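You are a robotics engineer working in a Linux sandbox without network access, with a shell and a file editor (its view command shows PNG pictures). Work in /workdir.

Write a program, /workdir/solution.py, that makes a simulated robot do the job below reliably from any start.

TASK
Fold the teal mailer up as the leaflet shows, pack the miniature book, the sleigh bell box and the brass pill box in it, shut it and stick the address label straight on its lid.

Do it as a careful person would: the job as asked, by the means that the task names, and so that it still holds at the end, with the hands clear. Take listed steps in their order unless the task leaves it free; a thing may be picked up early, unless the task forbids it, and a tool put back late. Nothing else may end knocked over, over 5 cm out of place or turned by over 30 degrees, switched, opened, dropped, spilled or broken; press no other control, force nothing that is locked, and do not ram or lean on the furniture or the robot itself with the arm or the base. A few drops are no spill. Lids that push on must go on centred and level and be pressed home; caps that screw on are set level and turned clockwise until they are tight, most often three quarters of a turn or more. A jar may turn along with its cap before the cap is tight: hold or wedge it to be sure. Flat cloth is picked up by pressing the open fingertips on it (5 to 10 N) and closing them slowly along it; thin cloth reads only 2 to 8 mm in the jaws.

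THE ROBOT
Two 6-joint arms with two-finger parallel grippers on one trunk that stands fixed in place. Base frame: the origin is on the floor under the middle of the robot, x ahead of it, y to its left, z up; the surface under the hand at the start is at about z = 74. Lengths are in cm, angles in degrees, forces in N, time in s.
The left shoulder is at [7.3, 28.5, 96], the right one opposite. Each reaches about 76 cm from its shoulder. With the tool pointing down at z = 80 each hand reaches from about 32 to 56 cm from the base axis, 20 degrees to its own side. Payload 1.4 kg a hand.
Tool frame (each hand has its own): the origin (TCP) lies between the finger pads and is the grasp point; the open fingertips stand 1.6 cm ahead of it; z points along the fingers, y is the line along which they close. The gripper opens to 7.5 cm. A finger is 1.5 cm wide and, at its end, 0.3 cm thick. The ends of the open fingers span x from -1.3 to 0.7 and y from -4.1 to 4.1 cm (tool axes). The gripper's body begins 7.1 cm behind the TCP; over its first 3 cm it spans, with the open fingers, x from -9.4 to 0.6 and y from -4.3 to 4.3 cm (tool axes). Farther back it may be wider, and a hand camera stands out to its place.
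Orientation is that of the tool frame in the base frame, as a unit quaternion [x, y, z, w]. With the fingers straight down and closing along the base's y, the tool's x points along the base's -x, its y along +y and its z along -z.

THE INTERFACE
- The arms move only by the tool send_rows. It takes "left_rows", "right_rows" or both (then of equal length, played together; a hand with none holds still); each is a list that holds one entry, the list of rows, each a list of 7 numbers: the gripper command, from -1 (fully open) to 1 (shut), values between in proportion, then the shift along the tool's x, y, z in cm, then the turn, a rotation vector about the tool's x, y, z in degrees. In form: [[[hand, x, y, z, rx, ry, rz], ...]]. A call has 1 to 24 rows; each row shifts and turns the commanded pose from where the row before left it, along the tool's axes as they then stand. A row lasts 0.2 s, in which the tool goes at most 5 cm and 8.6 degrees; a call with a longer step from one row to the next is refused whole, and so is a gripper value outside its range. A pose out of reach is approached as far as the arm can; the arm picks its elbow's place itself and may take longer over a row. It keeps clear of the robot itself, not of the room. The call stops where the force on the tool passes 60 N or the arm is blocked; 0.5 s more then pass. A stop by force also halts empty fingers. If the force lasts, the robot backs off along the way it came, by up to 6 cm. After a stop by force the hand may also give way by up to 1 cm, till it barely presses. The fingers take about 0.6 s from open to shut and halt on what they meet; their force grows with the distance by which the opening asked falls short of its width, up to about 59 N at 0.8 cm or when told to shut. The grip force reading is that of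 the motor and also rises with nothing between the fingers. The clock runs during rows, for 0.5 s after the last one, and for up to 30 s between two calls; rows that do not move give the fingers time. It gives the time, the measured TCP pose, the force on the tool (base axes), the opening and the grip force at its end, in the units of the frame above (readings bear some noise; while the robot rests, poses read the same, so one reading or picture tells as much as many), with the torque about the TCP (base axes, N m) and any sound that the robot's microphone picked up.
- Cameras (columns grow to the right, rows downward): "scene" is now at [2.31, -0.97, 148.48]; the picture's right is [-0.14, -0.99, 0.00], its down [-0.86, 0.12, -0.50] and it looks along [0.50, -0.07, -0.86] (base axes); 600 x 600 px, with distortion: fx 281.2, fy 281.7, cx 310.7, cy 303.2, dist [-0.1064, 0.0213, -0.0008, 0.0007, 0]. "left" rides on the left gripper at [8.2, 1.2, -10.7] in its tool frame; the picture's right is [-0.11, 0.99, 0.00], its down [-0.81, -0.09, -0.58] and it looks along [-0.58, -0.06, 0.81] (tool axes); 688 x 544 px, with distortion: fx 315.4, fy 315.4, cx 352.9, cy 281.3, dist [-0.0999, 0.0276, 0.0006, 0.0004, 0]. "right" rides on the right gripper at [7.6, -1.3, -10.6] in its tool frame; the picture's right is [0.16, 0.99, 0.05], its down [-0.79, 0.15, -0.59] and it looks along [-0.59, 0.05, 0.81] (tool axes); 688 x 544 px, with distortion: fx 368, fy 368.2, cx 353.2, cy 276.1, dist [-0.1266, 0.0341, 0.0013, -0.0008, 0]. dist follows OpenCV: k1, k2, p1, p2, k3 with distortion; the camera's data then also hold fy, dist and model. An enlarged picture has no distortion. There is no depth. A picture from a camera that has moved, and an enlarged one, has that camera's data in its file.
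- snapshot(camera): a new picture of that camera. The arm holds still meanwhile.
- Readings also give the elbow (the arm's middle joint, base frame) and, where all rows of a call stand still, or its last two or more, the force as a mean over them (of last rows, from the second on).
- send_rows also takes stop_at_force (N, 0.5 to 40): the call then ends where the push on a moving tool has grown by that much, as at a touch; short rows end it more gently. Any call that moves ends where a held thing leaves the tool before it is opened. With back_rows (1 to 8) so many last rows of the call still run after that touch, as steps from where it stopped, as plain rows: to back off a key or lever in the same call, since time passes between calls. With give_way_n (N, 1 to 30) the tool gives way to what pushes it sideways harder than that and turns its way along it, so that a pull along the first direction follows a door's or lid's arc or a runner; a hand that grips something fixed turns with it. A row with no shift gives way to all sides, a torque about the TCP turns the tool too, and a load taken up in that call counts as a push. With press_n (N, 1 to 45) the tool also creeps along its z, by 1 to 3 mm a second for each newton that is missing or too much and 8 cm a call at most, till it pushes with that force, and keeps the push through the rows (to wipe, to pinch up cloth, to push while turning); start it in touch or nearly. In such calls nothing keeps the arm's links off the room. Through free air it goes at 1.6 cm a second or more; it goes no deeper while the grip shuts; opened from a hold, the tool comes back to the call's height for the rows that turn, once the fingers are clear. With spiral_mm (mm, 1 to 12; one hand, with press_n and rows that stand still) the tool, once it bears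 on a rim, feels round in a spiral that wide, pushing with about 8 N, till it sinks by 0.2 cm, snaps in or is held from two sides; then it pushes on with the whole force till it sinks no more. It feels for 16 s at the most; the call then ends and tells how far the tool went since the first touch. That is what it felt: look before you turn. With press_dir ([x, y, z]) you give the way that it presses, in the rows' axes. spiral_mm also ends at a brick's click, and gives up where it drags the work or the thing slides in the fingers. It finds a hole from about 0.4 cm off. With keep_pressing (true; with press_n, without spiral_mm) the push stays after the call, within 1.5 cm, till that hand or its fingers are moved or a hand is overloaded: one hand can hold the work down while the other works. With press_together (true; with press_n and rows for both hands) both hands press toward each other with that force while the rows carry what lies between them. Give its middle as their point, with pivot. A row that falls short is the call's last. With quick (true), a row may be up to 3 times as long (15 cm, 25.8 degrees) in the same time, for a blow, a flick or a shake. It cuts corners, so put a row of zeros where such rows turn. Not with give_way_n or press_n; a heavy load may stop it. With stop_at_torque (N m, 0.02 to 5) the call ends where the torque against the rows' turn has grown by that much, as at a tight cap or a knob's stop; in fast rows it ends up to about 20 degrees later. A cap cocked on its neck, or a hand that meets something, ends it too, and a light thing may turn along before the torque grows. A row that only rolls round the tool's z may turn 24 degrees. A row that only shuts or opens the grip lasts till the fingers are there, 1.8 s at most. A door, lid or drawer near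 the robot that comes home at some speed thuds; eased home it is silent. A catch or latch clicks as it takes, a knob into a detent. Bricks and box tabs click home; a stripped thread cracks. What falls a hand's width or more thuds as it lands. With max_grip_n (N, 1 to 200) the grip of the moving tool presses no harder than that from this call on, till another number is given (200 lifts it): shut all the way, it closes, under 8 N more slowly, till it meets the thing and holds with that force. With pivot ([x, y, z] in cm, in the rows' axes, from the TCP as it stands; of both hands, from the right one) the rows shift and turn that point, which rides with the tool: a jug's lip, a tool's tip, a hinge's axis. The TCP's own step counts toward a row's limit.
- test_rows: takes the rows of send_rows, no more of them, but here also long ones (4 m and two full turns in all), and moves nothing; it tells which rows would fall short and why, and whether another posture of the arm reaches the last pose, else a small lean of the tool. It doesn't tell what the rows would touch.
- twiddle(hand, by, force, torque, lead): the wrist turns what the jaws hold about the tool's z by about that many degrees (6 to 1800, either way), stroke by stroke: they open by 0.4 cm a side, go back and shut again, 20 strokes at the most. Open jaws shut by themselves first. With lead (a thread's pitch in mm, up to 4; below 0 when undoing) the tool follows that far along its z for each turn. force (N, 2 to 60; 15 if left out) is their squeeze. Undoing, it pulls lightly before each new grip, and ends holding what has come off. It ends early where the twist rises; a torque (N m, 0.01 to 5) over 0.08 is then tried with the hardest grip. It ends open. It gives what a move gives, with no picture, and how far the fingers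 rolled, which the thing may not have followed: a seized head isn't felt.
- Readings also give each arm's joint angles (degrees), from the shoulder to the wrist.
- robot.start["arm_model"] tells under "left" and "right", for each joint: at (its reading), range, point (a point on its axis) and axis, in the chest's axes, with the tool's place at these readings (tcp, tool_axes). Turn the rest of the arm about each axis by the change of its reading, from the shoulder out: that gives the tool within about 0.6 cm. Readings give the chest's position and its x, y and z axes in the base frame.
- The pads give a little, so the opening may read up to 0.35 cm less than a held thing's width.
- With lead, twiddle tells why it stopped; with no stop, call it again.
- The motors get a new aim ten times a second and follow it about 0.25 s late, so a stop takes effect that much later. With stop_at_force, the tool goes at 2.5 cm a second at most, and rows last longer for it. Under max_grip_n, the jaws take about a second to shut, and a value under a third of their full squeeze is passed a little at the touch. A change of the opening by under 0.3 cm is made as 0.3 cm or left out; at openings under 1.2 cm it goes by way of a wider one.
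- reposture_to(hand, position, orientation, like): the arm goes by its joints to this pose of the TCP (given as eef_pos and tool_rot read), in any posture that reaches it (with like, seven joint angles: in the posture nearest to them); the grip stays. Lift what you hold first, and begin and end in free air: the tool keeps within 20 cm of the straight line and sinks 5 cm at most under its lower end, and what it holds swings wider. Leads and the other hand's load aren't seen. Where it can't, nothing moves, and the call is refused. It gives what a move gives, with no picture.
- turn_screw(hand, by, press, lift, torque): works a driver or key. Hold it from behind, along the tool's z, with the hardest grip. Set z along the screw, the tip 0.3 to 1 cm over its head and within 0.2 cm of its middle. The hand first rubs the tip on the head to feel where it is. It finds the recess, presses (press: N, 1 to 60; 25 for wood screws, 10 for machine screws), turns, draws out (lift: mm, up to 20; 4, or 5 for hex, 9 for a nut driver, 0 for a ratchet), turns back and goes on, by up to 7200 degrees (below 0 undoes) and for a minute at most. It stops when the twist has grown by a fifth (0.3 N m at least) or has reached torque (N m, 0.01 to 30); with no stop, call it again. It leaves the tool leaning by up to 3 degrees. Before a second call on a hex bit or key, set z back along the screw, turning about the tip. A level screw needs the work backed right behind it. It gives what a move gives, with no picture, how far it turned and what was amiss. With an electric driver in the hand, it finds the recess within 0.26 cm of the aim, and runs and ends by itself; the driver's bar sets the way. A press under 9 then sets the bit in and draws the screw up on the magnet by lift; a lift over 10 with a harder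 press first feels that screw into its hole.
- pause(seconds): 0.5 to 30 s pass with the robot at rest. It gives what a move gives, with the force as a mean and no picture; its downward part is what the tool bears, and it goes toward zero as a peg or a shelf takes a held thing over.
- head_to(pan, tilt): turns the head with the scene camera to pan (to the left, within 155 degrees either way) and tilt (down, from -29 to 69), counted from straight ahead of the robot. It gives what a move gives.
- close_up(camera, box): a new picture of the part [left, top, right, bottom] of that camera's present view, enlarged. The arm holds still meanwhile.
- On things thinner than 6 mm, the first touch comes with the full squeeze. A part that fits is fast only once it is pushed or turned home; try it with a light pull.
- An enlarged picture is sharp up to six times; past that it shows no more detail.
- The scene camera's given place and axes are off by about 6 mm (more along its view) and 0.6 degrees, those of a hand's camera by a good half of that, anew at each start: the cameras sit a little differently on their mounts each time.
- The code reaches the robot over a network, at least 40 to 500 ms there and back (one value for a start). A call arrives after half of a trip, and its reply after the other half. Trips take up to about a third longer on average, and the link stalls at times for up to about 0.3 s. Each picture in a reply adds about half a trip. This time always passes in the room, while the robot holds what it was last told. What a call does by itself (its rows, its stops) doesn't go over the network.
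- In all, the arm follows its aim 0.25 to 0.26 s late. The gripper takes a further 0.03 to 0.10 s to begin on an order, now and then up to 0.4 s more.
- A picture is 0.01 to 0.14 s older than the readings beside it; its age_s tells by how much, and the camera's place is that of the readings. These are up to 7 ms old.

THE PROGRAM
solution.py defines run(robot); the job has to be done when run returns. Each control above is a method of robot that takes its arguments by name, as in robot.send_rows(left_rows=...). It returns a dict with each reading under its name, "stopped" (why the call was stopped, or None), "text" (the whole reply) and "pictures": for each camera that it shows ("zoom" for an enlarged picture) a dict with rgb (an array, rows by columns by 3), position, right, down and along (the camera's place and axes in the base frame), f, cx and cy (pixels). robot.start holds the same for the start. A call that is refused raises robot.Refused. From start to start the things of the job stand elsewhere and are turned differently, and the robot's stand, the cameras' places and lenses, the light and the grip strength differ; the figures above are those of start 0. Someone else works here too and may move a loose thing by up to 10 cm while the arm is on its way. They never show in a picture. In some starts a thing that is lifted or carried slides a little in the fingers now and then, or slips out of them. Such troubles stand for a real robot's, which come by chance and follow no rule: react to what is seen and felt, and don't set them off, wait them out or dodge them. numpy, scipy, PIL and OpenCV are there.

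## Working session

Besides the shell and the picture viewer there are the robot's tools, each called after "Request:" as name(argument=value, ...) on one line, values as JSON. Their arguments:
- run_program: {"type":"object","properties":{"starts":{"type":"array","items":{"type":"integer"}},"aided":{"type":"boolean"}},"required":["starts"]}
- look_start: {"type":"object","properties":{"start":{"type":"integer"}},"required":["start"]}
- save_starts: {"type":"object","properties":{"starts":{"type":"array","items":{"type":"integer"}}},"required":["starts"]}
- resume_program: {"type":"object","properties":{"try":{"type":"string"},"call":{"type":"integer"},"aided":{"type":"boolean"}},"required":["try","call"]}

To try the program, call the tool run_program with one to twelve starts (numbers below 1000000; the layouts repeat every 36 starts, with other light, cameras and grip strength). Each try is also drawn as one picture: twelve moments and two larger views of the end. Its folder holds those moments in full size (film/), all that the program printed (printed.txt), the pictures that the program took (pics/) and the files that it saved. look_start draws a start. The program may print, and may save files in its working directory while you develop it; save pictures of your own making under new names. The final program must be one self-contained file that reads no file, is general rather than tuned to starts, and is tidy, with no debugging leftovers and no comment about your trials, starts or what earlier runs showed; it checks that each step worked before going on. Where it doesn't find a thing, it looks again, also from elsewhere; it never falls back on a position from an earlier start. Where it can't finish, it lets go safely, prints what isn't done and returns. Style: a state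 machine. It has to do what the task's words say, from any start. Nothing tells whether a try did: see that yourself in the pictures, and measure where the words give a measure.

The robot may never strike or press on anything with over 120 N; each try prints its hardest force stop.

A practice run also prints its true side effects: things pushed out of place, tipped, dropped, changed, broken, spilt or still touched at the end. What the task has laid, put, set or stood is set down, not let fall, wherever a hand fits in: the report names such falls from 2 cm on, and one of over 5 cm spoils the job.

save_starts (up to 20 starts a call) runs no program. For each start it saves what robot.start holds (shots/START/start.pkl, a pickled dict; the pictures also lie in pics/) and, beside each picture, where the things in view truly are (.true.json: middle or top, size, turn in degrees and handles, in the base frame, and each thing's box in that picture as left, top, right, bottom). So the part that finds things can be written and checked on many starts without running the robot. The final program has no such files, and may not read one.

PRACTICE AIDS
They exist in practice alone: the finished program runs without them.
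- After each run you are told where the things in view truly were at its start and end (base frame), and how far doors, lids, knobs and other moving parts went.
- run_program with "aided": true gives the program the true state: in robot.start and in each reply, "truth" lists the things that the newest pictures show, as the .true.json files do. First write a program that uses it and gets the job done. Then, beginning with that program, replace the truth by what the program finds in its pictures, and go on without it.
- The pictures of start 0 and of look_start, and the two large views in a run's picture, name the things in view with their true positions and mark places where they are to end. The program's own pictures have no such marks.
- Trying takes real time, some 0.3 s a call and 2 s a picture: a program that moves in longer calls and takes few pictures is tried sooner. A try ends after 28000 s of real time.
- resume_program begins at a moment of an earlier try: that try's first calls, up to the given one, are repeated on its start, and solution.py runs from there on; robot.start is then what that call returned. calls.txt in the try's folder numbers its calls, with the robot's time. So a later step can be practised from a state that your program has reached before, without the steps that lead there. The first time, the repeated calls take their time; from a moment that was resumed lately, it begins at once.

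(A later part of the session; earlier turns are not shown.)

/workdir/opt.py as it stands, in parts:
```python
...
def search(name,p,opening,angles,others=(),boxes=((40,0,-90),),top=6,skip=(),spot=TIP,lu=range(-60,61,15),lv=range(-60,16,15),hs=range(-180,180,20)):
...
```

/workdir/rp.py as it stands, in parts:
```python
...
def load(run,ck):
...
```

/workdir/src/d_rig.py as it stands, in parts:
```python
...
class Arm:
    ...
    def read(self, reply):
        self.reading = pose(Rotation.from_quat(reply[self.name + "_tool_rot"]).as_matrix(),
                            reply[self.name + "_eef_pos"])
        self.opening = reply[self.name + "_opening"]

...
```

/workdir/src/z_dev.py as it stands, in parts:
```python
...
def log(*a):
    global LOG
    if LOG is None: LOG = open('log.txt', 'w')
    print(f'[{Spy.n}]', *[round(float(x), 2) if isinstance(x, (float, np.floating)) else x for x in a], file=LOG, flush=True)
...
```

```bash
cd /workdir && for s in 217 286 277; do echo == $s; grep -nE 'STATE|state|failed|Trouble' runs/134_start$s/log.txt | cut -c1-130 | head -50; done; head -5 runs/134_start217/log.txt | cut -c1-200
```

```text
== 217
1:[0] STATE find the blank 
7:[7] STATE survey the table 
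10:[9] STATE calibrate the left arm 
23:[42] STATE calibrate the right arm 
36:[75] STATE lay the blank ready 
66:[110] STATE lift the lid's wing 
87:[139] STATE crease the front wall 
100:[165] STATE raise the front wall 
112:[188] STATE make room for the back wall 
115:[190] STATE raise the back wall 
132:[226] STATE fold the right ears in 
147:[261] STATE make room for the left ears 
150:[263] STATE fold the left ears in 
166:[299] STATE make room for the right side 
172:[310] STATE bend the right side up 
181:[328] STATE roll the right side over 
217:[388] STATE set the left ears again 
232:[423] STATE make room for the left side 
235:[425] STATE bend the left side up 
243:[442] STATE check the right side 
246:[444] STATE roll the left side over 
278:[497] STATE make room for packing 
283:[507] STATE pack the pill box 
295:[534] STATE pack the sleigh bell box 
305:[557] STATE pack the book 
315:[580] STATE clear the way for the wings 
321:[590] STATE clear the way for the wings 1
327:[594] STATE make room for the lid 
330:[596] STATE fold the right wing 
342:[621] STATE fold the left wing 
354:[646] STATE fold the tuck flap 
365:[666] STATE lower the lid 
368:[674] STATE shut the lid 
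385:[715] STATE shut the lid 1
405:[755] STATE shut the lid 2
426:[804] STATE shut the lid 3
451:[846] STATE shut the lid 3
464:[865] STATE shut the lid 3
478:[887] STATE shut the lid 3
491:[903] STATE shut the lid 3
== 286
1:[0] STATE find the blank 
7:[7] STATE survey the table 
10:[9] STATE calibrate the left arm 
23:[42] STATE calibrate the right arm 
36:[75] STATE lay the blank ready 
66:[110] STATE lift the lid's wing 
87:[139] STATE crease the front wall 
100:[165] STATE raise the front wall 
112:[188] STATE make room for the back wall 
115:[190] STATE raise the back wall 
132:[226] STATE fold the right ears in 
148:[262] STATE make room for the left ears 
161:[284] STATE fold the left ears in 
177:[320] STATE make room for the right side 
183:[331] STATE bend the right side up 
186:[333] STATE roll the right side over 
240:[430] STATE fold the left ears in 
256:[466] STATE make room for the right side 
262:[477] STATE bend the right side up 
265:[479] STATE roll the right side over 1
286:[519] STATE fold the left ears in 
304:[558] STATE make room for the right side 
310:[569] STATE bend the right side up 
313:[571] STATE roll the right side over 2
334:[611] STATE fold the left ears in 
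352:[650] STATE make room for the right side 
358:[661] STATE bend the right side up 
361:[663] STATE roll the right side over 3
379:[698] STATE fold the left ears in 
397:[737] STATE make room for the right side 
403:[748] STATE bend the right side up 
406:[750] STATE roll the right side over 3
431:[797] STATE fold the left ears in 
448:[830] STATE make room for the right side 
454:[841] STATE bend the right side up 
457:[843] STATE roll the right side over 3
475:[878] STATE fold the left ears in 
491:[914] STATE make room for the right side 
497:[925] STATE bend the right side up 
500:[927] STATE roll the right side over 3
518:[962] STATE fold the left ears in 
536:[1001] STATE make room for the right side 
542:[1012] STATE bend the right side up 
545:[1014] STATE roll the right side over 3
== 277
1:[0] STATE find the blank 
7:[7] STATE survey the table 
10:[9] STATE calibrate the left arm 
23:[42] STATE calibrate the right arm 
36:[75] STATE lay the blank ready 
64:[108] STATE lift the lid's wing 
85:[137] STATE crease the front wall 
98:[163] STATE raise the front wall 
110:[186] STATE make room for the back wall 
113:[188] STATE raise the back wall 
130:[224] STATE fold the right ears in 
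146:[260] STATE make room for the left ears 
161:[288] STATE fold the left ears in 
177:[324] STATE make room for the right side 
183:[335] STATE bend the right side up 
186:[337] STATE roll the right side over 
216:[386] STATE set the left ears again 
230:[415] STATE set the left ears again 1
242:[436] STATE make room for the left side 
248:[447] STATE bend the left side up 
257:[465] STATE check the right side 
260:[467] STATE roll the left side over 
290:[511] STATE make room for packing 
295:[521] STATE pack the pill box 
307:[548] STATE pack the sleigh bell box 
317:[571] STATE pack the book 
327:[594] STATE clear the way for the wings 
333:[598] STATE make room for the lid 
336:[600] STATE fold the right wing 
348:[625] STATE fold the left wing 
360:[650] STATE fold the tuck flap 
371:[670] STATE lower the lid 
374:[678] STATE shut the lid 
391:[719] STATE shut the lid 1
414:[768] STATE turn the box to the label 
432:[788] STATE peel the label 
445:[805] STATE lay the label on the lid 
456:[822] STATE press the label down straight 
[0] STATE find the blank 
[1] anchor left [ 27.96  47.02 103.02]
[2] anchored [ 27.95  47.03 103.02]
[2] anchor right [ 28.02 -46.96 103.13]
[3] anchored [ 27.93 -47.11 103.  ]
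```

```bash
cd /workdir && ./lx 134_start217 507 804 230 | head -120
```

```text
[507] STATE pack the pill box 
[510] at pill box [40.38 -14.73]
[512] at book [32.15 -17.06]
[514] at sleigh bell box [43.66 -7.77]
[517] pill box [25.37 -44.86] -90.0 3.2 [(25.4, -43.9, 74.6, 100.0, 0)]
[520] down (180, -10, 0) 2.4 0.26 @40.0,-3.5,-90 | [40.5 -14.5 0.9] [-0.5 -0.3 -5.3] 6.67 F8
[522] shut 4.55 4.55
[527] over @40.0,-3.5,-90 | [0.1 -2.5 9.2] [-0.1 0.2 -0.1] 4.55 F5
[529] set @40.0,-3.5,-90 | [0. -1. 1.2] [-0.7 1.2 -5.2] 4.55 F11
[533] at pill box [0.08 -1.35]
[534] STATE pack the sleigh bell box 
[537] at sleigh bell box [43.66 -7.78]
[540] sleigh bell box [32.67 -48.76] 45.0 5.44 [(33.0, -47.7, 74.8, 46.0, 0)]
[543] down (0, 28, 0) 2.8 0.93 @40.0,-3.5,-90 | [44.2 -6.9 1.6] [-0.4 2.4 -10.5] 6.96 F14
[545] shut 5.05 5.05
[550] over @40.0,-3.5,-90 | [-5.4 0.2 9.1] [-0.1 0.2 0.5] 5.02 F6
[552] set @40.1,-3.4,-90 | [-5.6 1.6 1.8] [-0.3 2.1 -5. ] 5.02 F8
[556] at sleigh bell box [-4.95 0.52]
[557] STATE pack the book 
[560] at book [32.81 -16.59]
[563] book [22.93 -36.67] 58.62 5.51 [(23.1, -35.8, 74.7, 149.0, 0)]
[566] down (0, -10, 0) 2.2 0.12 @40.1,-3.1,-91 | [33.3 -16.7 0.7] [1.9 -0.2 -6.8] 7.08 F10
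[568] shut 5.37 5.37
[573] over @40.1,-3.1,-91 | [6. 0.3 11.4] [0.3 -0.5 0.8] 5.37 F6
[575] set @40.1,-3.1,-91 | [5. 1.7 1.2] [0. -0.2 -2.1] 5.37 F2
[579] at book [4.27 0.97]
[580] STATE clear the way for the wings 
[582] at sleigh bell box [-5.49 0.55]
[582] corner sleigh bell box -8.12 -3.04
[585] slipped in @39.9,-3.4,-90 | [-8.8 -1.8 2.2] [-2.9 1.9 -6.8] 0.0 F9
[587] nudged @39.9,-3.4,-90 | [-8.9 -1.8 2.3] [-1.3 1.9 -5.8] 0.0 F6
[590] STATE clear the way for the wings 1
[592] at sleigh bell box [-5.47 0.58]
[592] corner sleigh bell box -8.08 -3.03
[593] at book [4.65 1.12]
[593] corner book 7.15 -2.28
[594] STATE make room for the lid 
[595] goal [40.5 -4.27] -90.0
[596] STATE fold the right wing 
[597] LOOK [40.1 -4.2] -90.2 lid=-1 Wr=2 334/412 @39.9,-3.4,-90
[597] wing lean 55 2.5
[601] sight left 291 249 [0.09 0.34 0.12] [0.06 0.12 0.05]
[603] pin before 8 | [-9.3 -2. 6.5] [1.8 0.7 -1.9] 0.0 F3
[604] pin before 26.0 | [-9.4 -2. 6.2] [1.6 0.5 -9.5] 0.0 F13
[605] pinned | [-9.7 -2.7 5.3] [-1.3 -0.6 -24.5] 0.0 F26
[609] shut 0.23 0.23
[614] over lid=-5 Wr=164 @39.8,-3.6,-91 | [4.6 4.8 12.8] [-0.3 2. -0.6] 0.0 F6
[620] LOOK [40. -4.4] -91.3 lid=-1 Wr=95 348/433 lid:2/8 @39.8,-3.6,-91
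[621] STATE fold the left wing 
[622] LOOK [40. -4.4] -91.3 lid=-1 Wl=0 349/437 lid:2/8 @39.8,-3.6,-91
[622] wing lean 55 2.5
[626] sight right 397 332 [0.03 -0.13 -0.02] [0. -0.04 -0.01]
[628] pin before 8 | [9.4 -1.9 6.7] [-2.4 1.1 -3.4] 0.0 F4
[629] pin before 26.0 | [9.3 -2. 6.4] [-1.8 0.9 -10.7] 0.0 F11
[630] pinned | [9.5 -2.6 5.7] [0.4 -0.2 -25.6] 0.0 F28
[634] shut 0.23 0.23
[639] over lid=-5 Wl=162 Wr=95 @39.8,-3.5,-91 | [-4.4 4.9 12.7] [1. 2. -0.4] 0.0 F3
[645] LOOK [40. -4.3] -91.1 lid=0 Wl=94 341/456 lid:4/26 @39.8,-3.5,-91
[646] STATE fold the tuck flap 
[647] LOOK [40. -4.3] -91.1 tuck=3 342/456 @39.8,-3.5,-91
[651] sight left 334 284 [-0.04 0.22 0.04] [0.01 0.06 0.02]
[653] pin before 8 | [-9.3 -2. 6.5] [1.2 0.4 -1.2] 0.0 F7
[654] pin before 26.0 | [-9.4 -1.9 6.2] [1.4 0.6 -9.5] 0.0 F14
[655] pinned | [-9.7 -2.7 5.3] [-1.3 -0.6 -24.2] 0.0 F26
[659] shut 0.23 0.23
[661] bent lid=-6 tuck=90 Wl=93 Wr=95 @39.9,-3.6,-91 | [3. 5.6 17.9] [0.1 0.9 0.4] 0.23 F5
[665] LOOK [40. -4.4] -91.1 tuck=54 350/532 @39.9,-3.6,-91
[666] STATE lower the lid 
[670] lowered lid=66 tuck=50 Wl=93 Wr=95 @39.9,-3.6,-91 | [-5.9 -2.2 10.3] [-0.2 -1.3 -2.3] 0.03 F4
[673] LOOK [40. -4.4] -91.1 lid=32 310/447 lid:0/3 @39.9,-3.6,-91
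[674] STATE shut the lid 
[679] steer [-0.4 -0.2 -0.4] lid=59 tuck=58 Wl=93 Wr=95 @39.9,-3.6,-91 | [-4.3 -4.7 11.2] [0.4 1. -1.5] 5.22 F4
[681] steer [-0.4 -0.2 -0.4] lid=59 tuck=68 Wl=93 Wr=95 @39.9,-3.6,-91 | [-4.3 -4.5 10.9] [0.6 2.1 -1.5] 4.93 F2
[683] steer [-0.3 -0.2 -0.3] lid=58 tuck=80 Wl=93 Wr=95 @39.9,-3.6,-91 | [-4.3 -4.2 10.8] [0.8 3.6 -1.8] 4.64 F2
[685] steer [-0. -0.3 0.1] lid=57 tuck=93 Wl=93 Wr=95 @39.9,-3.6,-91 | [-4.2 -3.6 11. ] [0.1 5.4 -3.2] 4.38 F3
[687] steer [0.5 -0.3 0.5] lid=54 tuck=110 Wl=93 Wr=95 @39.9,-3.6,-91 | [-4.2 -2.7 11.2] [-0.7 6.6 -3.5] 3.97 F5
[689] steer [0.6 -0.3 0.4] lid=56 tuck=114 Wl=93 Wr=95 @39.9,-3.6,-91 | [-4.3 -2.7 10.9] [-0.1 4.7 -2.1] 3.97 F5
[691] steer [0.6 -0.2 0.7] lid=61 tuck=115 Wl=93 Wr=95 @39.9,-3.6,-91 | [-4.3 -3.1 10. ] [-0.6 4.5 -2.5] 3.97 F3
[693] steer [0.4 -0.2 0.4] lid=66 tuck=111 Wl=93 Wr=95 @39.9,-3.6,-91 | [-4.3 -3.7 8.7] [-0.2 3.1 -1.5] 3.97 F7
[695] steer [0.3 -0.1 0.5] lid=68 tuck=110 Wl=93 Wr=95 @39.9,-3.6,-91 | [-4.4 -4. 8.3] [-0.7 3.1 -2.4] 4.0 F7
[697] steer [0.1 0.1 0.5] lid=73 tuck=101 Wl=93 Wr=95 @39.9,-3.6,-91 | [-4.6 -4.7 7.9] [-1. 1.1 -5.6] 3.97 F2
[699] steer [0.2 -0. 0.1] lid=77 tuck=100 Wl=93 Wr=95 @39.9,-3.6,-91 | [-4.5 -5.1 7.3] [-0.3 -0.7 -4.8] 4.61 F2
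[701] steer [0.5 -0.1 0.8] lid=77 tuck=100 Wl=93 Wr=95 @39.9,-3.6,-91 | [-4.4 -5.4 7.6] [-2.4 0.2 -9.3] 4.93 F11
[703] steer [0.6 -0. 1.9] lid=78 tuck=99 Wl=94 Wr=95 @39.9,-3.6,-91 | [-4.5 -5.5 7.7] [-6.9 2.5 -19.7] 4.9 F20
[705] shut lid=78 tuck=99 Wl=94 Wr=95 @39.9,-3.6,-91 | [-4.4 -5.4 7.7] [-6.6 3.6 -22.7] 4.9 F25
[712] teal above 1.0 lid=78 tuck=98 Wl=93 Wr=95 @39.3,-3.8,-87
[714] LOOK [39.5 -4.7] -87.9 lid=64 242/339 @39.3,-3.8,-87
[715] STATE shut the lid 1
[719] sight left 280 176 [0.15 0.03 0.03] [0.01 0. -0. ]
[721] pin before 8 | [-9. -1.9 6.5] [-0.6 -0. -0. ] 0.0 F4
[722] pin before 26.0 | [-9.2 -1.9 6.2] [-0.6 -0.5 -7.9] 0.0 F12
[723] pinned | [-9.5 -2.5 5.3] [-2.7 -0.9 -23.2] 0.0 F25
[728] steer [-0.2 -0.8 -0.7] lid=78 tuck=98 Wl=97 Wr=94 @39.4,-3.9,-88 | [-3.7 -4.2 10.9] [-0.1 0.3 -0.4] 5.1 F5
[730] steer [0.1 -0.4 -0.2] lid=78 tuck=98 Wl=97 Wr=94 @39.4,-3.9,-88 | [-4.1 -3.7 11.2] [-0.2 0.1 -0.3] 4.81 F2
[732] steer [0.3 -0.3 0. ] lid=78 tuck=98 Wl=97 Wr=94 @39.4,-3.9,-88 | [-4.2 -3.3 11.2] [-0.3 0.7 -0.5] 4.49 F2
[734] steer [0.5 -0.1 0.3] lid=78 tuck=98 Wl=97 Wr=94 @39.4,-3.9,-88 | [-4.3 -2.8 11.4] [0. 0.3 -0.3] 4.21 F3
[736] steer [0.6 -0.1 0.5] lid=78 tuck=98 Wl=97 Wr=94 @39.4,-3.9,-88 | [-4.3 -2.4 11.5] [-0.4 0.9 -0.6] 3.89 F2
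[738] steer [0.3 -0.1 0.3] lid=78 tuck=98 Wl=97 Wr=94 @39.4,-3.9,-88 | [-4.4 -2.8 11. ] [0.2 0.2 0.1] 3.89 F5
[740] steer [0.5 -0.1 1. ] lid=78 tuck=98 Wl=97 Wr=94 @39.4,-3.9,-88 | [-4.4 -3.1 10.6] [-1.7 3.1 -3. ] 3.89 F4
[742] steer [0.8 -0. 1.8] lid=79 tuck=98 Wl=98 Wr=94 @39.4,-3.9,-88 | [-4.5 -3.1 10.4] [-3.7 5.4 -6.8] 3.89 F9
[744] steer [0.9 0. 2.2] lid=79 tuck=97 Wl=98 Wr=94 @39.4,-3.9,-88 | [-4.5 -3.1 10.4] [-6.5 8.6 -11.3] 4.12 F15
[746] steer [1.2 0.2 2.4] lid=80 tuck=97 Wl=98 Wr=94 @39.4,-3.9,-88 | [-4.6 -2.9 10.4] [-7.1 8.4 -10.4] 4.12 F8
[748] steer [1.3 0.3 2.7] lid=80 tuck=97 Wl=98 Wr=94 @39.4,-3.9,-88 | [-4.7 -2.8 10.4] [-7.1 8.5 -10.3] 4.12 F14
[750] steer [1.3 0.4 3. ] lid=80 tuck=96 Wl=98 Wr=94 @39.4,-3.9,-88 | [-4.9 -2.9 10.3] [-7.1 8.1 -10.3] 4.12 F15
[755] STATE shut the lid 2
[760] steer [-0.3 -0.7 -0.7] lid=78 tuck=98 Wl=97 Wr=94 @39.4,-3.9,-88 | [-3.7 -4.2 10.8] [-0.2 0.2 -0.5] 5.08 F8
[762] steer [0.1 -0.4 -0.2] lid=78 tuck=98 Wl=97 Wr=94 @39.4,-3.9,-88 | [-4. -3.6 11.1] [-0. 0.4 -0.4] 4.76 F3
[764] steer [0.3 -0.3 -0.1] lid=78 tuck=98 Wl=97 Wr=94 @39.4,-3.9,-88 | [-4.2 -3.2 11.1] [0.2 0. 0. ] 4.47 F4
[766] steer [0.3 -0.4 0.1] lid=78 tuck=98 Wl=97 Wr=94 @39.4,-3.9,-88 | [-4.1 -2.9 11.2] [0.1 -0. -0.2] 4.18 F2
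[768] steer [0.4 -0.2 0.3] lid=78 tuck=98 Wl=97 Wr=94 @39.4,-3.9,-88 | [-4.3 -2.5 11.3] [0.4 0. 0.1] 3.86 F3
[770] steer [0.2 -0.3 0.1] lid=78 tuck=98 Wl=97 Wr=94 @39.4,-3.9,-88 | [-4.2 -2.9 10.7] [-0. -0.2 0.4] 3.86 F2
[772] steer [0.4 -0. 1. ] lid=78 tuck=98 Wl=97 Wr=94 @39.4,-3.9,-88 | [-4.5 -3.1 10.6] [-1.6 3. -2.3] 3.86 F2
[774] steer [0.8 0.1 1.7] lid=79 tuck=98 Wl=98 Wr=94 @39.4,-3.9,-88 | [-4.6 -3.1 10.4] [-3.2 4.6 -5.6] 3.83 F13
[776] steer [0.9 0.1 2.2] lid=79 tuck=97 Wl=98 Wr=94 @39.4,-3.9,-88 | [-4.6 -3.1 10.4] [-5.3 7.1 -10.3] 4.09 F13
[778] steer [1. 0.2 2.4] lid=80 tuck=97 Wl=98 Wr=94 @39.4,-3.9,-88 | [-4.7 -3. 10.3] [-7.3 8.9 -11.4] 4.09 F16
[780] steer [1.2 0.2 2.7] lid=80 tuck=96 Wl=98 Wr=94 @39.4,-3.9,-88 | [-4.7 -2.9 10.3] [-7.2 8.9 -10.9] 4.09 F20
[782] steer [1.3 0.4 3. ] lid=80 tuck=96 Wl=98 Wr=94 @39.4,-3.9,-88 | [-4.9 -2.9 10.3] [-7.5 8.6 -10.9] 4.09 F16
[784] steer [1.8 0.5 2.4] lid=80 tuck=96 Wl=99 Wr=94 @39.4,-3.9,-88 | [-4.9 -2.6 10.1] [-0.9 -3. -6.6] 4.09 F5
[786] steer [2.6 0.4 2.3] lid=79 tuck=98 Wl=100 Wr=94 @39.4,-3.9,-88 | [-4.8 -2.5 9.8] [-1.6 -6.1 -8.3] 4.52 F8
[788] steer [3.3 0.4 2.2] lid=78 tuck=99 Wl=101 Wr=94 @39.4,-3.9,-88 | [-4.8 -2.3 9.3] [-3.1 -8.9 -10.5] 4.9 F14
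```

```bash
cd /workdir && ls runs/134_start217 | grep -E '^p(5[0-9][0-9]|7[01][0-9]).*jpg' | tr '\n' ' '; cat src/c_model.py | head -70; cat mont.py
```

```text
p506_s.jpg p508_s.jpg p509_s.jpg p510_s.jpg p511_s.jpg p512_s.jpg p513_s.jpg p514_s.jpg p517_r.jpg p520_s.jpg p527_s.jpg p529_s.jpg p532_s.jpg p533_s.jpg p535_s.jpg p536_s.jpg p537_s.jpg p540_r.jpg p543_s.jpg p550_s.jpg p552_s.jpg p555_s.jpg p556_s.jpg p558_s.jpg p559_s.jpg p560_s.jpg p563_r.jpg p566_s.jpg p573_s.jpg p575_s.jpg p578_s.jpg p579_s.jpg p581_s.jpg p582_s.jpg p585_s.jpg p587_s.jpg p591_s.jpg p592_s.jpg p593_s.jpg p595_s.jpg p597_s.jpg p599_s.jpg p701_s.jpg p703_s.jpg p705_s.jpg p712_r.jpg p714_s.jpg p717_s.jpg p719_l.jpg 

# ---- The cut pattern -------------------------------------------------------------------------------------------------

# The mailer's frame: x to its right, y toward the lid, z up from the table under its floor.
CARD = 0.3
HALF_LONG, HALF_WIDE, HIGH = 9.82, 5.9, 6.31
EAR_X, WING_X, WING, ROLL = 9.49, 8.72, 5.33, 0.67
LID_Y, TUCK_Y = 12.23, 23.66


def mirrored(points, sx=1, sy=1):
    return [(sx * x, sy * y) for x, y in points]


def cut_pattern():
    """Each panel's parent, a point on its crease, the way it extends, and its outline."""
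    def across(points):
        return points + mirrored(points, sx=-1)[::-1]

    def along(points):
        return points + mirrored(points, sy=-1)[::-1]

    top, inner = HALF_LONG + HIGH, HALF_LONG + HIGH + ROLL
    ear = [(EAR_X, 6.3), (14.5, 6.3), (14.9, 6.7), (14.9, 10.4), (12.42, 11.76), (EAR_X, 11.93)]
    wing = [(WING_X, 12.47), (9.55, 12.6), (10.4, 12.97), (11.2, 13.55), (12.1, 14.45), (13.05, 15.7),
            (14.05, 17.27), (14.05, 21.1), (WING_X, 22.95)]
    panels = {
        "floor": (None, (0, 0), Y, across([(HALF_LONG, -HALF_WIDE), (HALF_LONG, HALF_WIDE)])),
        "front": ("floor", (0, -HALF_WIDE), -Y,
                  across([(0.3, -11.1), (0.85, -11.5), (1.05, -12.14), (EAR_X, -12.14), (EAR_X, -HALF_WIDE)])),
        "back": ("floor", (0, HALF_WIDE), Y, across([(EAR_X, HALF_WIDE), (EAR_X, LID_Y)])),
        "lid": ("back", (0, LID_Y), Y, across([(WING_X, LID_Y), (WING_X, TUCK_Y)])),
        "tuck": ("lid", (0, TUCK_Y), Y,
                 across([(8.22, TUCK_Y), (8.22, 26.95), (8.04, 27.87), (7.52, 28.65), (6.74, 29.17), (5.82, 29.35)])),
    }
    for s in (-1, 1):
        panels["outer", s] = ("floor", (s * HALF_LONG, 0), s * X,
                              mirrored(along([(HALF_LONG, HALF_WIDE), (10.4, 6.05), (top, 6.05)]), s))
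        panels["top", s] = (("outer", s), (s * top, 0), s * X, mirrored(along([(top, 5.63), (inner, 5.61)]), s))
        panels["inner", s] = (("top", s), (s * inner, 0), s * X, mirrored(along([(inner, 5.61), (22.8, 5.33)]), s))
        panels["front ear", s] = ("front", (s * EAR_X, 0), s * X, mirrored(ear, s, -1))
        panels["back ear", s] = ("back", (s * EAR_X, 0), s * X, mirrored(ear, s))
        panels["wing", s] = ("lid", (s * WING_X, 0), s * X, mirrored(wing, s))
    return panels


PANELS = cut_pattern()
SLOTS = [mirrored([(8.88, 1.86), (9.36, 1.86), (9.36, 4.33), (8.88, 4.33)], sx, sy)
         for sx in (-1, 1) for sy in (-1, 1)]


def folded(angles):
    """For each panel, the motion that takes it from the flat blank to its folded place."""
    places = {}
    for name, (parent, crease, outward, _) in PANELS.items():
        places[name] = np.eye(4) if parent is None else places[parent] @ about(
            np.array([*crease, CARD / 2]), (outward[1], -outward[0], 0), angles.get(name, 0.0))
    return places


# ---- Pictures --------------------------------------------------------------------------------------------------------

class Picture:
    """A picture with its camera's lens and pose."""

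    def __init__(self, data):
        self.rgb = np.asarray(data["rgb"])
        axes = Rotation.from_matrix(np.array([data["right"], data["down"], data["along"]]).T).as_matrix()
        self.T = pose(axes, data["position"])
import cv2,numpy as np,sys
def mont(ims,cols,out='pics/m.png',h=None):
    ims=[cv2.imread(i) if isinstance(i,str) else i for i in ims]
    if h: ims=[cv2.resize(i,(int(i.shape[1]*h/i.shape[0]),h),interpolation=cv2.INTER_AREA) for i in ims]
    H=max(i.shape[0] for i in ims);W=max(i.shape[1] for i in ims)
    rows=(len(ims)+cols-1)//cols
    M=np.zeros((rows*H,cols*W,3),np.uint8)
    for k,i in enumerate(ims): M[k//cols*H:k//cols*H+i.shape[0],k%cols*W:k%cols*W+i.shape[1]]=i
    cv2.imwrite(out,M)
if __name__=='__main__':
    mont(sys.argv[3:],int(sys.argv[1]),h=int(sys.argv[2]))
```

```bash
cd /workdir && R=runs/134_start217; python3 mont.py 3 480 $R/p556_s.jpg $R/p582_s.jpg $R/p585_s.jpg $R/p592_s.jpg $R/p705_s.jpg $R/p712_r.jpg; cat src/z_dev.py | head -80
```

```text
import pickle, traceback, time, glob
np.set_printoptions(precision=2, suppress=True, linewidth=220)
LOG = None
def log(*a):
    global LOG
    if LOG is None: LOG = open('log.txt', 'w')
    print(f'[{Spy.n}]', *[round(float(x), 2) if isinstance(x, (float, np.floating)) else x for x in a], file=LOG, flush=True)
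SHORT = {'front wall': 'front', 'back wall': 'back', 'lid': 'lid', 'tuck flap': 'tuck'}
for _w, _s in (('left', -1), ('right', 1)):
    SHORT.update({f'{_w} outer wall': ('outer', _s), f'{_w} wall top': ('top', _s), f'{_w} inner wall': ('inner', _s), f'{_w} front ear': ('front ear', _s), f'{_w} back ear': ('back ear', _s), f'{_w} lid wing': ('wing', _s)})
def nm(n): return n if isinstance(n, str) else {'outer': 'O', 'top': 'T', 'inner': 'I', 'front ear': 'FE', 'back ear': 'BE', 'wing': 'W'}[n[0]] + 'l r'[n[1] + 1]
def fmt(a, least=.9): return ' '.join(f'{nm(n)}={a[n]:.0f}' for n in NAMES if n in a and abs(a[n]) > least)
def truth_text():
    a, m = parse(Spy.truth)
    return fmt({k: v for k, v in a.items() if abs(v - 90) > (7 if 'ear' in k[0] else 6 if k[0] in ('top', 'inner') else 4) or k in ('lid', 'tuck') or k[0] == 'wing'}, 2.5) + (f" @{m['centre'][0]},{m['centre'][1]},{m['yaw']:.0f}" + f" tilt{m['tilt']}" * (m['tilt'] > 0) if m else '')
def parse(truth):
    a, m = {}, None
    for t in truth or []:
        if t['name'][12:] in SHORT and t['name'].startswith('teal'): a[SHORT[t['name'][12:]]] = t['now']
        if t['name'] == 'teal mailer': m = t
    return a, m
class Spy:
    n = 0; truth = None; still = False; F = {}
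    def __init__(s, robot): s.r = robot; s.start = robot.start; s.Refused = robot.Refused
    def __getattr__(s, name):
        def f(**k):
            r = getattr(s.r, name)(**k); Spy.n += 1
            if r['pictures']:
                Spy.truth = (Spy.truth if Spy.still else []) + (r.get('truth') or [])
            Spy.still = bool(r['pictures']); Spy.F = {h: r.get(h + "_contact_force") for h in HANDS} if "left_contact_force" in r else Spy.F
            extra = [l for l in r['text'].splitlines() if not l.startswith(('left_', 'right_', 'clock', 'chest', 'head pan', 'stops so far', 'left joints allow', 'right joints allow'))]
            if extra and not r['pictures']: log('TEXT', extra)
            elif 'heard' in r['text']: log('HEARD in picture')
            return r
        return f
_pic = Rig.picture
def _picture(self, arm=None, box=None):
    p = _pic(self, arm, box); tag = f'p{Spy.n:03d}_{arm.name[0] if arm else "s"}'
    cv2.imwrite(tag + '.jpg', p.rgb[..., ::-1], [cv2.IMWRITE_JPEG_QUALITY, 97, cv2.IMWRITE_JPEG_SAMPLING_FACTOR, cv2.IMWRITE_JPEG_SAMPLING_FACTOR_444])
    m = JOB.mailer
    pickle.dump(dict(T=p.T, focal=p.focal, centre=p.centre, dist=p.dist, hidden=cv2.imencode('.png', p.hidden)[1], truth=Spy.truth, M=m and (m.T, dict(m.angles)), hands={a.side: (a.pose(), a.opening) for a in self.arms.values()}), open(tag + '.pk', 'wb'))
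    return p
Rig.picture = _picture
def plain(o):
    if type(o).__module__ == Arm.__module__ and not isinstance(o, type): return {'__c': type(o).__name__, **{k: plain(v) for k, v in vars(o).items() if k not in ('robot', 'teal', 'arm', 'arms', 'troubles')}}
    return o
def unplain(d):
    if isinstance(d, dict) and '__c' in d:
        o = object.__new__(globals()[d['__c']]); vars(o).update({k: unplain(v) for k, v in d.items() if k != '__c'}); return o
    return d
def restore(path, robot):
    state, d = pickle.load(open(path, 'rb')); job = unplain(d)
    job.arms = job.rig.arms = {-1: job.rig.left, 1: job.rig.right}; job.rig.robot = robot; vars(job).setdefault('seated', set()); job.troubles = Trouble, getattr(robot, 'Refused', Trouble), ValueError
    return state, job
def run(robot):
    global JOB
    robot = Spy(robot)
    if robot.start.get('clock', 1) > 0:
        clock = lambda r: float(open(f'/workdir/runs/{r[0]}/calls.txt').readlines()[int(r[1]) - 1].split()[1])
        r = min([(x + '::').split(':') for x in RESUME.split()], key=lambda r: abs(clock(r) - robot.start['clock']))
        state, job = restore(f'/workdir/runs/{r[0]}/ck{int(r[1]):03d}.pkl', robot); Spy.n = int(r[1]); state, stop = r[2].replace('_', ' ') or FROM or state, r[3].replace('_', ' ') or STOP
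    else:
        state, stop, job = None, STOP, Job(robot)
    JOB = job
    if robot.start.get('clock', 1) > 0: globals()['ATTEMPTS'] = 1
    full = lambda n: n and next(k for k in job.states() if n in k)
    try:
        job.run(full(state), full(stop) or None)
        log('END cpu', time.process_time())
    except Exception:
        log('\n'.join(l for l in traceback.format_exc().splitlines() if l.strip(' ~^'))[-700:])
```

View /workdir/pics/m.png

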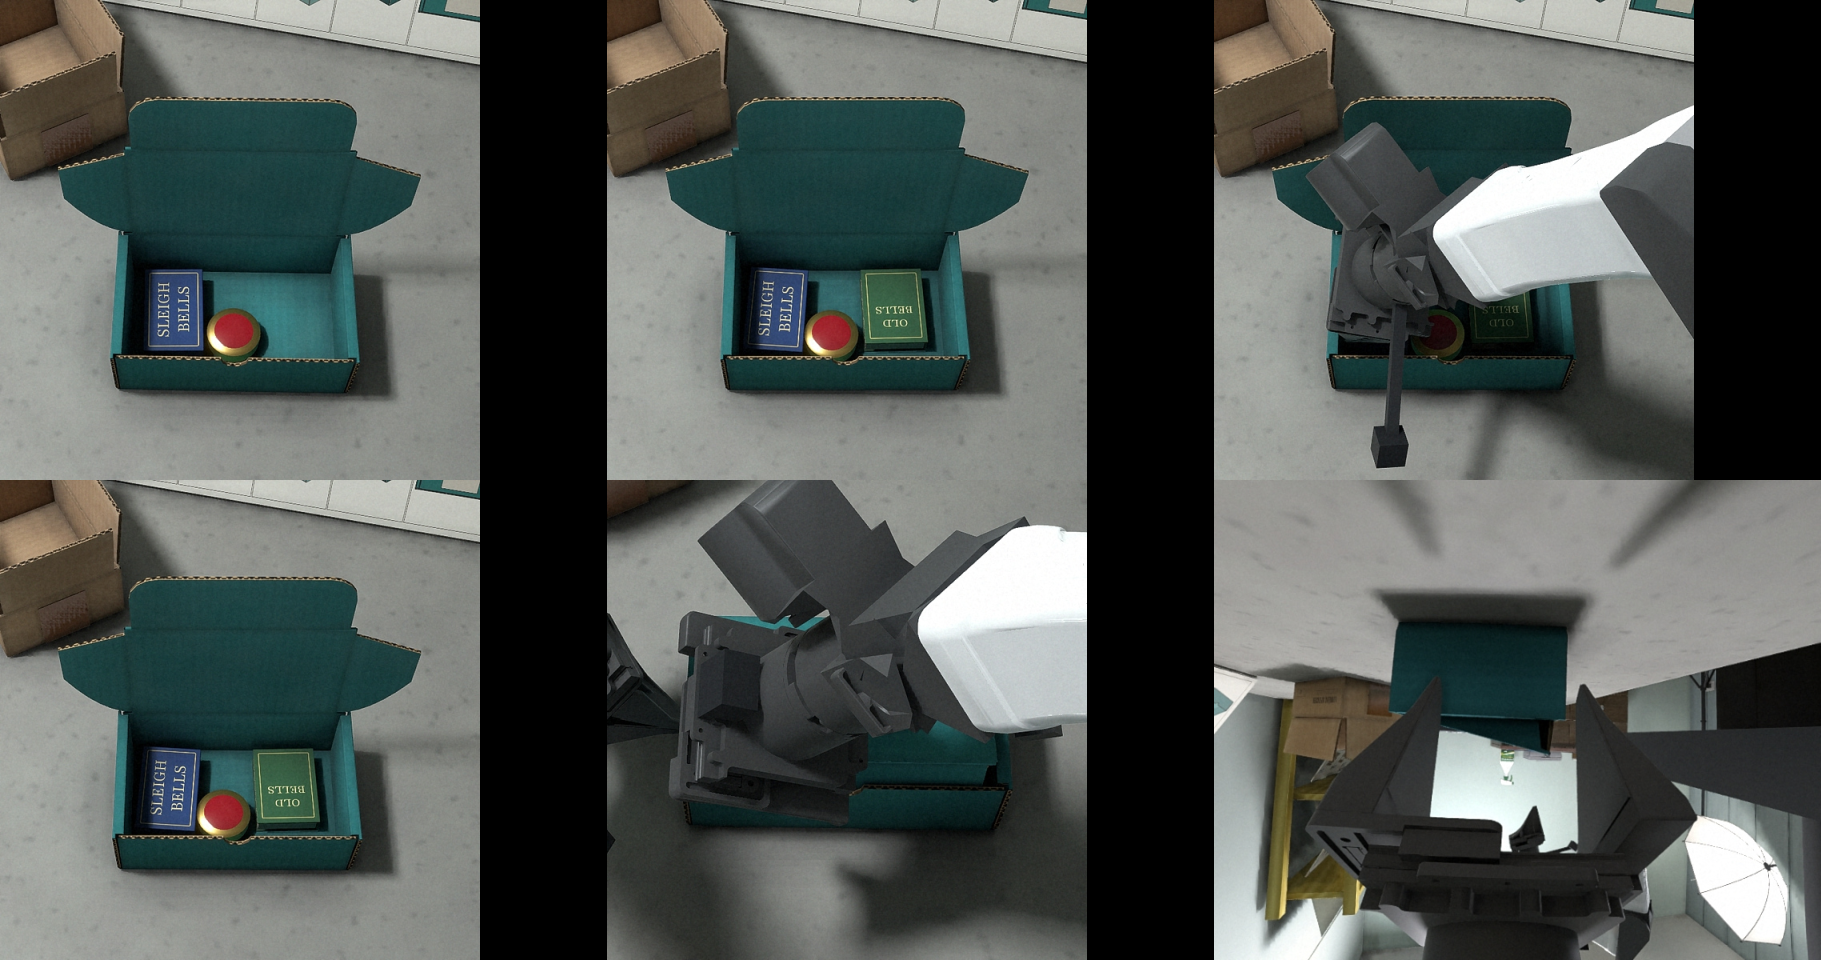

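```bash
cd /workdir; grep -n "Thing(" src/*.py; cat > tp.py <<'E'
import pickle,sys,glob,re,numpy as np
def at(run,n):
    d=pickle.load(open(glob.glob(f'runs/{run}/p{n:03d}_*.pk')[0],'rb'))
    tr={t['name']:t for t in d['truth']}
    m=tr['teal mailer']; a=np.radians(m['yaw']); R=np.array([[np.cos(a),-np.sin(a)],[np.sin(a),np.cos(a)]])
    out=[]
    for k,t in tr.items():
        if any(w in k for w in ('bell','book','pill')):
            p=R.T@(np.array(t['centre'][:2])-m['centre'][:2]); y=(t['yaw']-m['yaw']+45)%90-45
            out.append(f"{k.split()[-2][:4]} {p[0]:.1f},{p[1]:.1f} {y:.0f}° {t.get('size')}" if 'v' in sys.argv[1] else f"{k.split()[-2][:4]} {p[0]:.1f},{p[1]:.1f} {y:.0f}°")
    return sorted(out)
for run in sorted(glob.glob('runs/134_start*')):
    run=run[5:]; L=open(f'runs/{run}/log.txt').read().splitlines()
    print(run)
    for i,l in enumerate(L):
        if re.search('STATE (pack the sleigh|pack the book|clear the way|make room for the lid)',l):
            n=int(l[1:l.index(']')])
            ps=sorted(int(p[-8:-5]) for p in glob.glob(f'runs/{run}/p???_s.pk'))
            n=min(p for p in ps if p>n)
            print('  ',l[6:32].ljust(26),[s for s in at(run,n) if abs(float(s.split()[1].split(',')[0]))<10])
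        elif re.search('corner|slipped in|nudged',l): print('      ',re.sub(r'@\S+','',re.sub(' +',' ',l))[:100])
E
python3 tp.py n
```

```text
src/e_vision.py:341:PILL_BOX = Thing("pill box", Colour(0, 20, 0.55), 3.0, 3.0, 1.7)
src/e_vision.py:342:BOOK = Thing("book", Colour(112, 38, 0.22), 6.8, 5.0, 1.6)
src/e_vision.py:343:BELL_BOX = Thing("sleigh bell box", Colour(228, 24, 0.4), 7.5, 4.8, 2.0)
134_start217
   STATE pack the sleigh bell ['pill -0.0,-1.2 -29°']
   STATE pack the book        ['bell -5.2,0.7 2°', 'pill 0.1,-1.1 -29°']
   STATE clear the way for th ['bell -5.7,0.8 -4°', 'mini 4.6,1.3 2°', 'pill -0.9,-1.4 -21°']
       [582] corner sleigh bell box -8.12 -3.04
       [585] slipped in  | [-8.8 -1.8 2.2] [-2.9 1.9 -6.8] 0.0 F9
       [587] nudged  | [-8.9 -1.8 2.3] [-1.3 1.9 -5.8] 0.0 F6
   STATE clear the way for th ['bell -5.7,0.8 -4°', 'mini 4.6,1.3 2°', 'pill -0.9,-1.4 -21°']
       [592] corner sleigh bell box -8.08 -3.03
       [593] corner book 7.15 -2.28
   STATE make room for the li ['bell -5.7,0.8 -4°', 'mini 4.6,1.3 2°', 'pill -0.9,-1.4 -21°']
134_start224
   STATE pack the sleigh bell ['pill 0.5,-2.1 43°']
   STATE pack the book        ['bell -4.6,0.6 0°', 'pill 0.5,-2.1 43°']
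   STATE clear the way for th ['bell -4.8,0.9 -1°', 'mini 4.9,1.0 2°', 'pill -0.0,-2.0 -45°']
       [597] corner sleigh bell box -7.05 -3.45
       [598] corner book 7.23 -2.65
   STATE make room for the li ['bell -4.8,0.9 -1°', 'mini 4.9,1.0 2°', 'pill -0.0,-2.0 -45°']
134_start250
   STATE pack the sleigh bell ['pill 0.2,-1.9 15°']
   STATE pack the book        ['bell -4.8,0.4 1°', 'pill 0.2,-1.9 15°']
   STATE clear the way for th ['bell -4.8,0.4 1°', 'mini 5.2,2.0 0°', 'pill 0.3,-1.9 15°']
       [567] corner sleigh bell box -7.27 -3.67
       [568] corner book 7.3 5.05
   STATE make room for the li ['bell -4.8,0.4 1°', 'mini 5.2,2.0 0°', 'pill 0.3,-1.9 15°']
134_start254
   STATE pack the sleigh bell ['pill 0.3,-2.1 -41°']
   STATE pack the book        ['bell -5.0,0.3 1°', 'pill 0.3,-2.1 -40°']
   STATE clear the way for th ['bell -5.1,0.3 1°', 'mini 4.8,1.0 1°', 'pill 0.2,-2.1 -40°']
       [525] corner sleigh bell box -7.35 -3.75
       [526] corner book 7.3 4.15
   STATE make room for the li ['bell -5.1,0.3 1°', 'mini 4.8,1.0 1°', 'pill 0.2,-2.1 -40°']
134_start258
   STATE pack the sleigh bell ['pill 0.1,-1.3 -10°']
   STATE pack the book        ['bell -5.1,1.2 1°', 'pill 0.1,-1.3 -10°']
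   STATE clear the way for th ['bell -5.2,1.2 1°', 'mini 5.1,1.2 0°', 'pill -0.0,-1.4 -9°']
       [710] corner sleigh bell box -7.5 -3.08
       [713] slipped in  | [-8.6 -2.3 0.7] [ 0.3 -0.4 0.3] 0.0 F4
       [715] nudged  | [-8.2 -2.1 0.8] [ 0.1 0.2 -0. ] 0.0 F3
   STATE clear the way for th ['bell -5.0,1.2 3°', 'mini 5.1,1.2 0°', 'pill -0.0,-1.4 -9°']
       [720] corner sleigh bell box -7.48 4.4
       [721] corner book 7.3 4.23
   STATE make room for the li ['bell -5.0,1.2 3°', 'mini 5.1,1.2 0°', 'pill -0.0,-1.4 -9°']
134_start264
   STATE pack the sleigh bell ['pill 0.5,-2.1 -23°']
   STATE pack the book        ['bell -4.9,0.5 1°', 'pill 0.5,-2.1 -23°']
   STATE clear the way for th ['bell -5.0,0.6 1°', 'mini 4.9,1.3 -1°', 'pill 0.4,-2.1 -20°']
       [524] corner sleigh bell box -7.35 -3.6
       [525] corner book 7.45 -2.35
       [528] slipped in Wr=3  | [ 8.6 -2.2 1. ] [ 0.3 0.3 -0.6] 0.0 F1
       [530] nudged Wr=3  | [ 8. -2.1 0.9] [ 0.1 0.7 -0.8] 0.0 F3
   STATE clear the way for th ['bell -5.0,0.6 1°', 'mini 4.9,1.3 -1°', 'pill 0.3,-2.1 -19°']
       [535] corner sleigh bell box -7.35 -3.6
       [536] corner book 7.37 4.53
   STATE make room for the li ['bell -5.0,0.6 1°', 'mini 4.9,1.3 -1°', 'pill 0.3,-2.1 -19°']
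134_start273
   STATE pack the sleigh bell ['pill 0.2,-2.2 34°']
   STATE pack the book        ['bell -4.9,1.1 1°', 'pill 0.2,-2.2 34°']
   STATE clear the way for th ['bell -4.9,1.1 0°', 'mini 4.9,1.3 0°', 'pill 0.1,-2.2 34°']
       [547] corner sleigh bell box -7.2 -3.0
       [548] corner book 7.15 -3.03
   STATE make room for the li ['bell -4.9,1.1 0°', 'mini 4.9,1.3 0°', 'pill 0.1,-2.2 34°']
134_start277
   STATE pack the sleigh bell ['pill 0.2,-2.2 -39°']
   STATE pack the book        ['bell -4.8,1.0 0°', 'pill 0.2,-2.2 -39°']
   STATE clear the way for th ['bell -4.8,1.0 1°', 'mini 5.1,0.8 0°', 'pill 0.2,-2.2 -39°']
       [596] corner sleigh bell box -7.2 -3.37
       [597] corner book 7.22 -3.18
   STATE make room for the li ['bell -4.8,1.0 1°', 'mini 5.1,0.8 0°', 'pill 0.2,-2.2 -39°']
134_start278
   STATE pack the sleigh bell ['pill 0.5,-2.1 3°']
   STATE pack the book        ['bell -5.1,0.9 1°', 'pill 0.5,-2.1 3°']
   STATE clear the way for th ['bell -5.1,0.9 1°', 'mini 5.1,1.7 2°', 'pill 0.2,-2.1 3°']
       [512] corner sleigh bell box -7.43 -3.23
       [516] slipped in  | [-8.7 -2.1 1.3] [-0.5 0.3 -1.6] 0.0 F9
       [518] nudged  | [-8.6 -2. 1.3] [ 0.9 -0.1 -0.5] 0.0 F4
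   STATE clear the way for th ['bell -5.0,1.0 2°', 'mini 5.1,1.6 1°', 'pill 0.2,-2.1 2°']
       [524] corner sleigh bell box -7.27 -3.23
       [525] corner book 7.52 -2.35
   STATE make room for the li ['bell -5.0,1.0 2°', 'mini 5.1,1.6 1°', 'pill 0.2,-2.1 2°']
134_start282
   STATE pack the sleigh bell ['pill 0.6,-1.6 -3°']
   STATE pack the book        ['bell -4.7,1.0 1°', 'pill 0.6,-1.6 -2°']
   STATE clear the way for th ['bell -4.9,1.0 1°', 'mini 4.9,1.6 2°', 'pill -0.1,-1.5 -3°']
       [590] corner sleigh bell box -7.13 -3.23
       [591] corner book 7.38 -2.5
   STATE make room for the li ['bell -4.9,1.0 1°', 'mini 4.9,1.6 2°', 'pill -0.1,-1.5 -3°']
134_start283
   STATE pack the sleigh bell ['pill -0.0,-1.2 -10°']
   STATE pack the book        ['bell -5.1,0.6 -1°', 'pill 0.5,-1.2 -11°']
   STATE clear the way for th ['bell -5.1,0.5 -1°', 'mini 5.0,0.9 0°', 'pill -0.4,-1.4 -7°']
       [523] corner sleigh bell box -7.28 -3.52
       [524] corner book 7.3 -3.02
   STATE make room for the li ['bell -5.1,0.5 -1°', 'mini 5.0,0.9 0°', 'pill -0.4,-1.4 -7°']
134_start286
```

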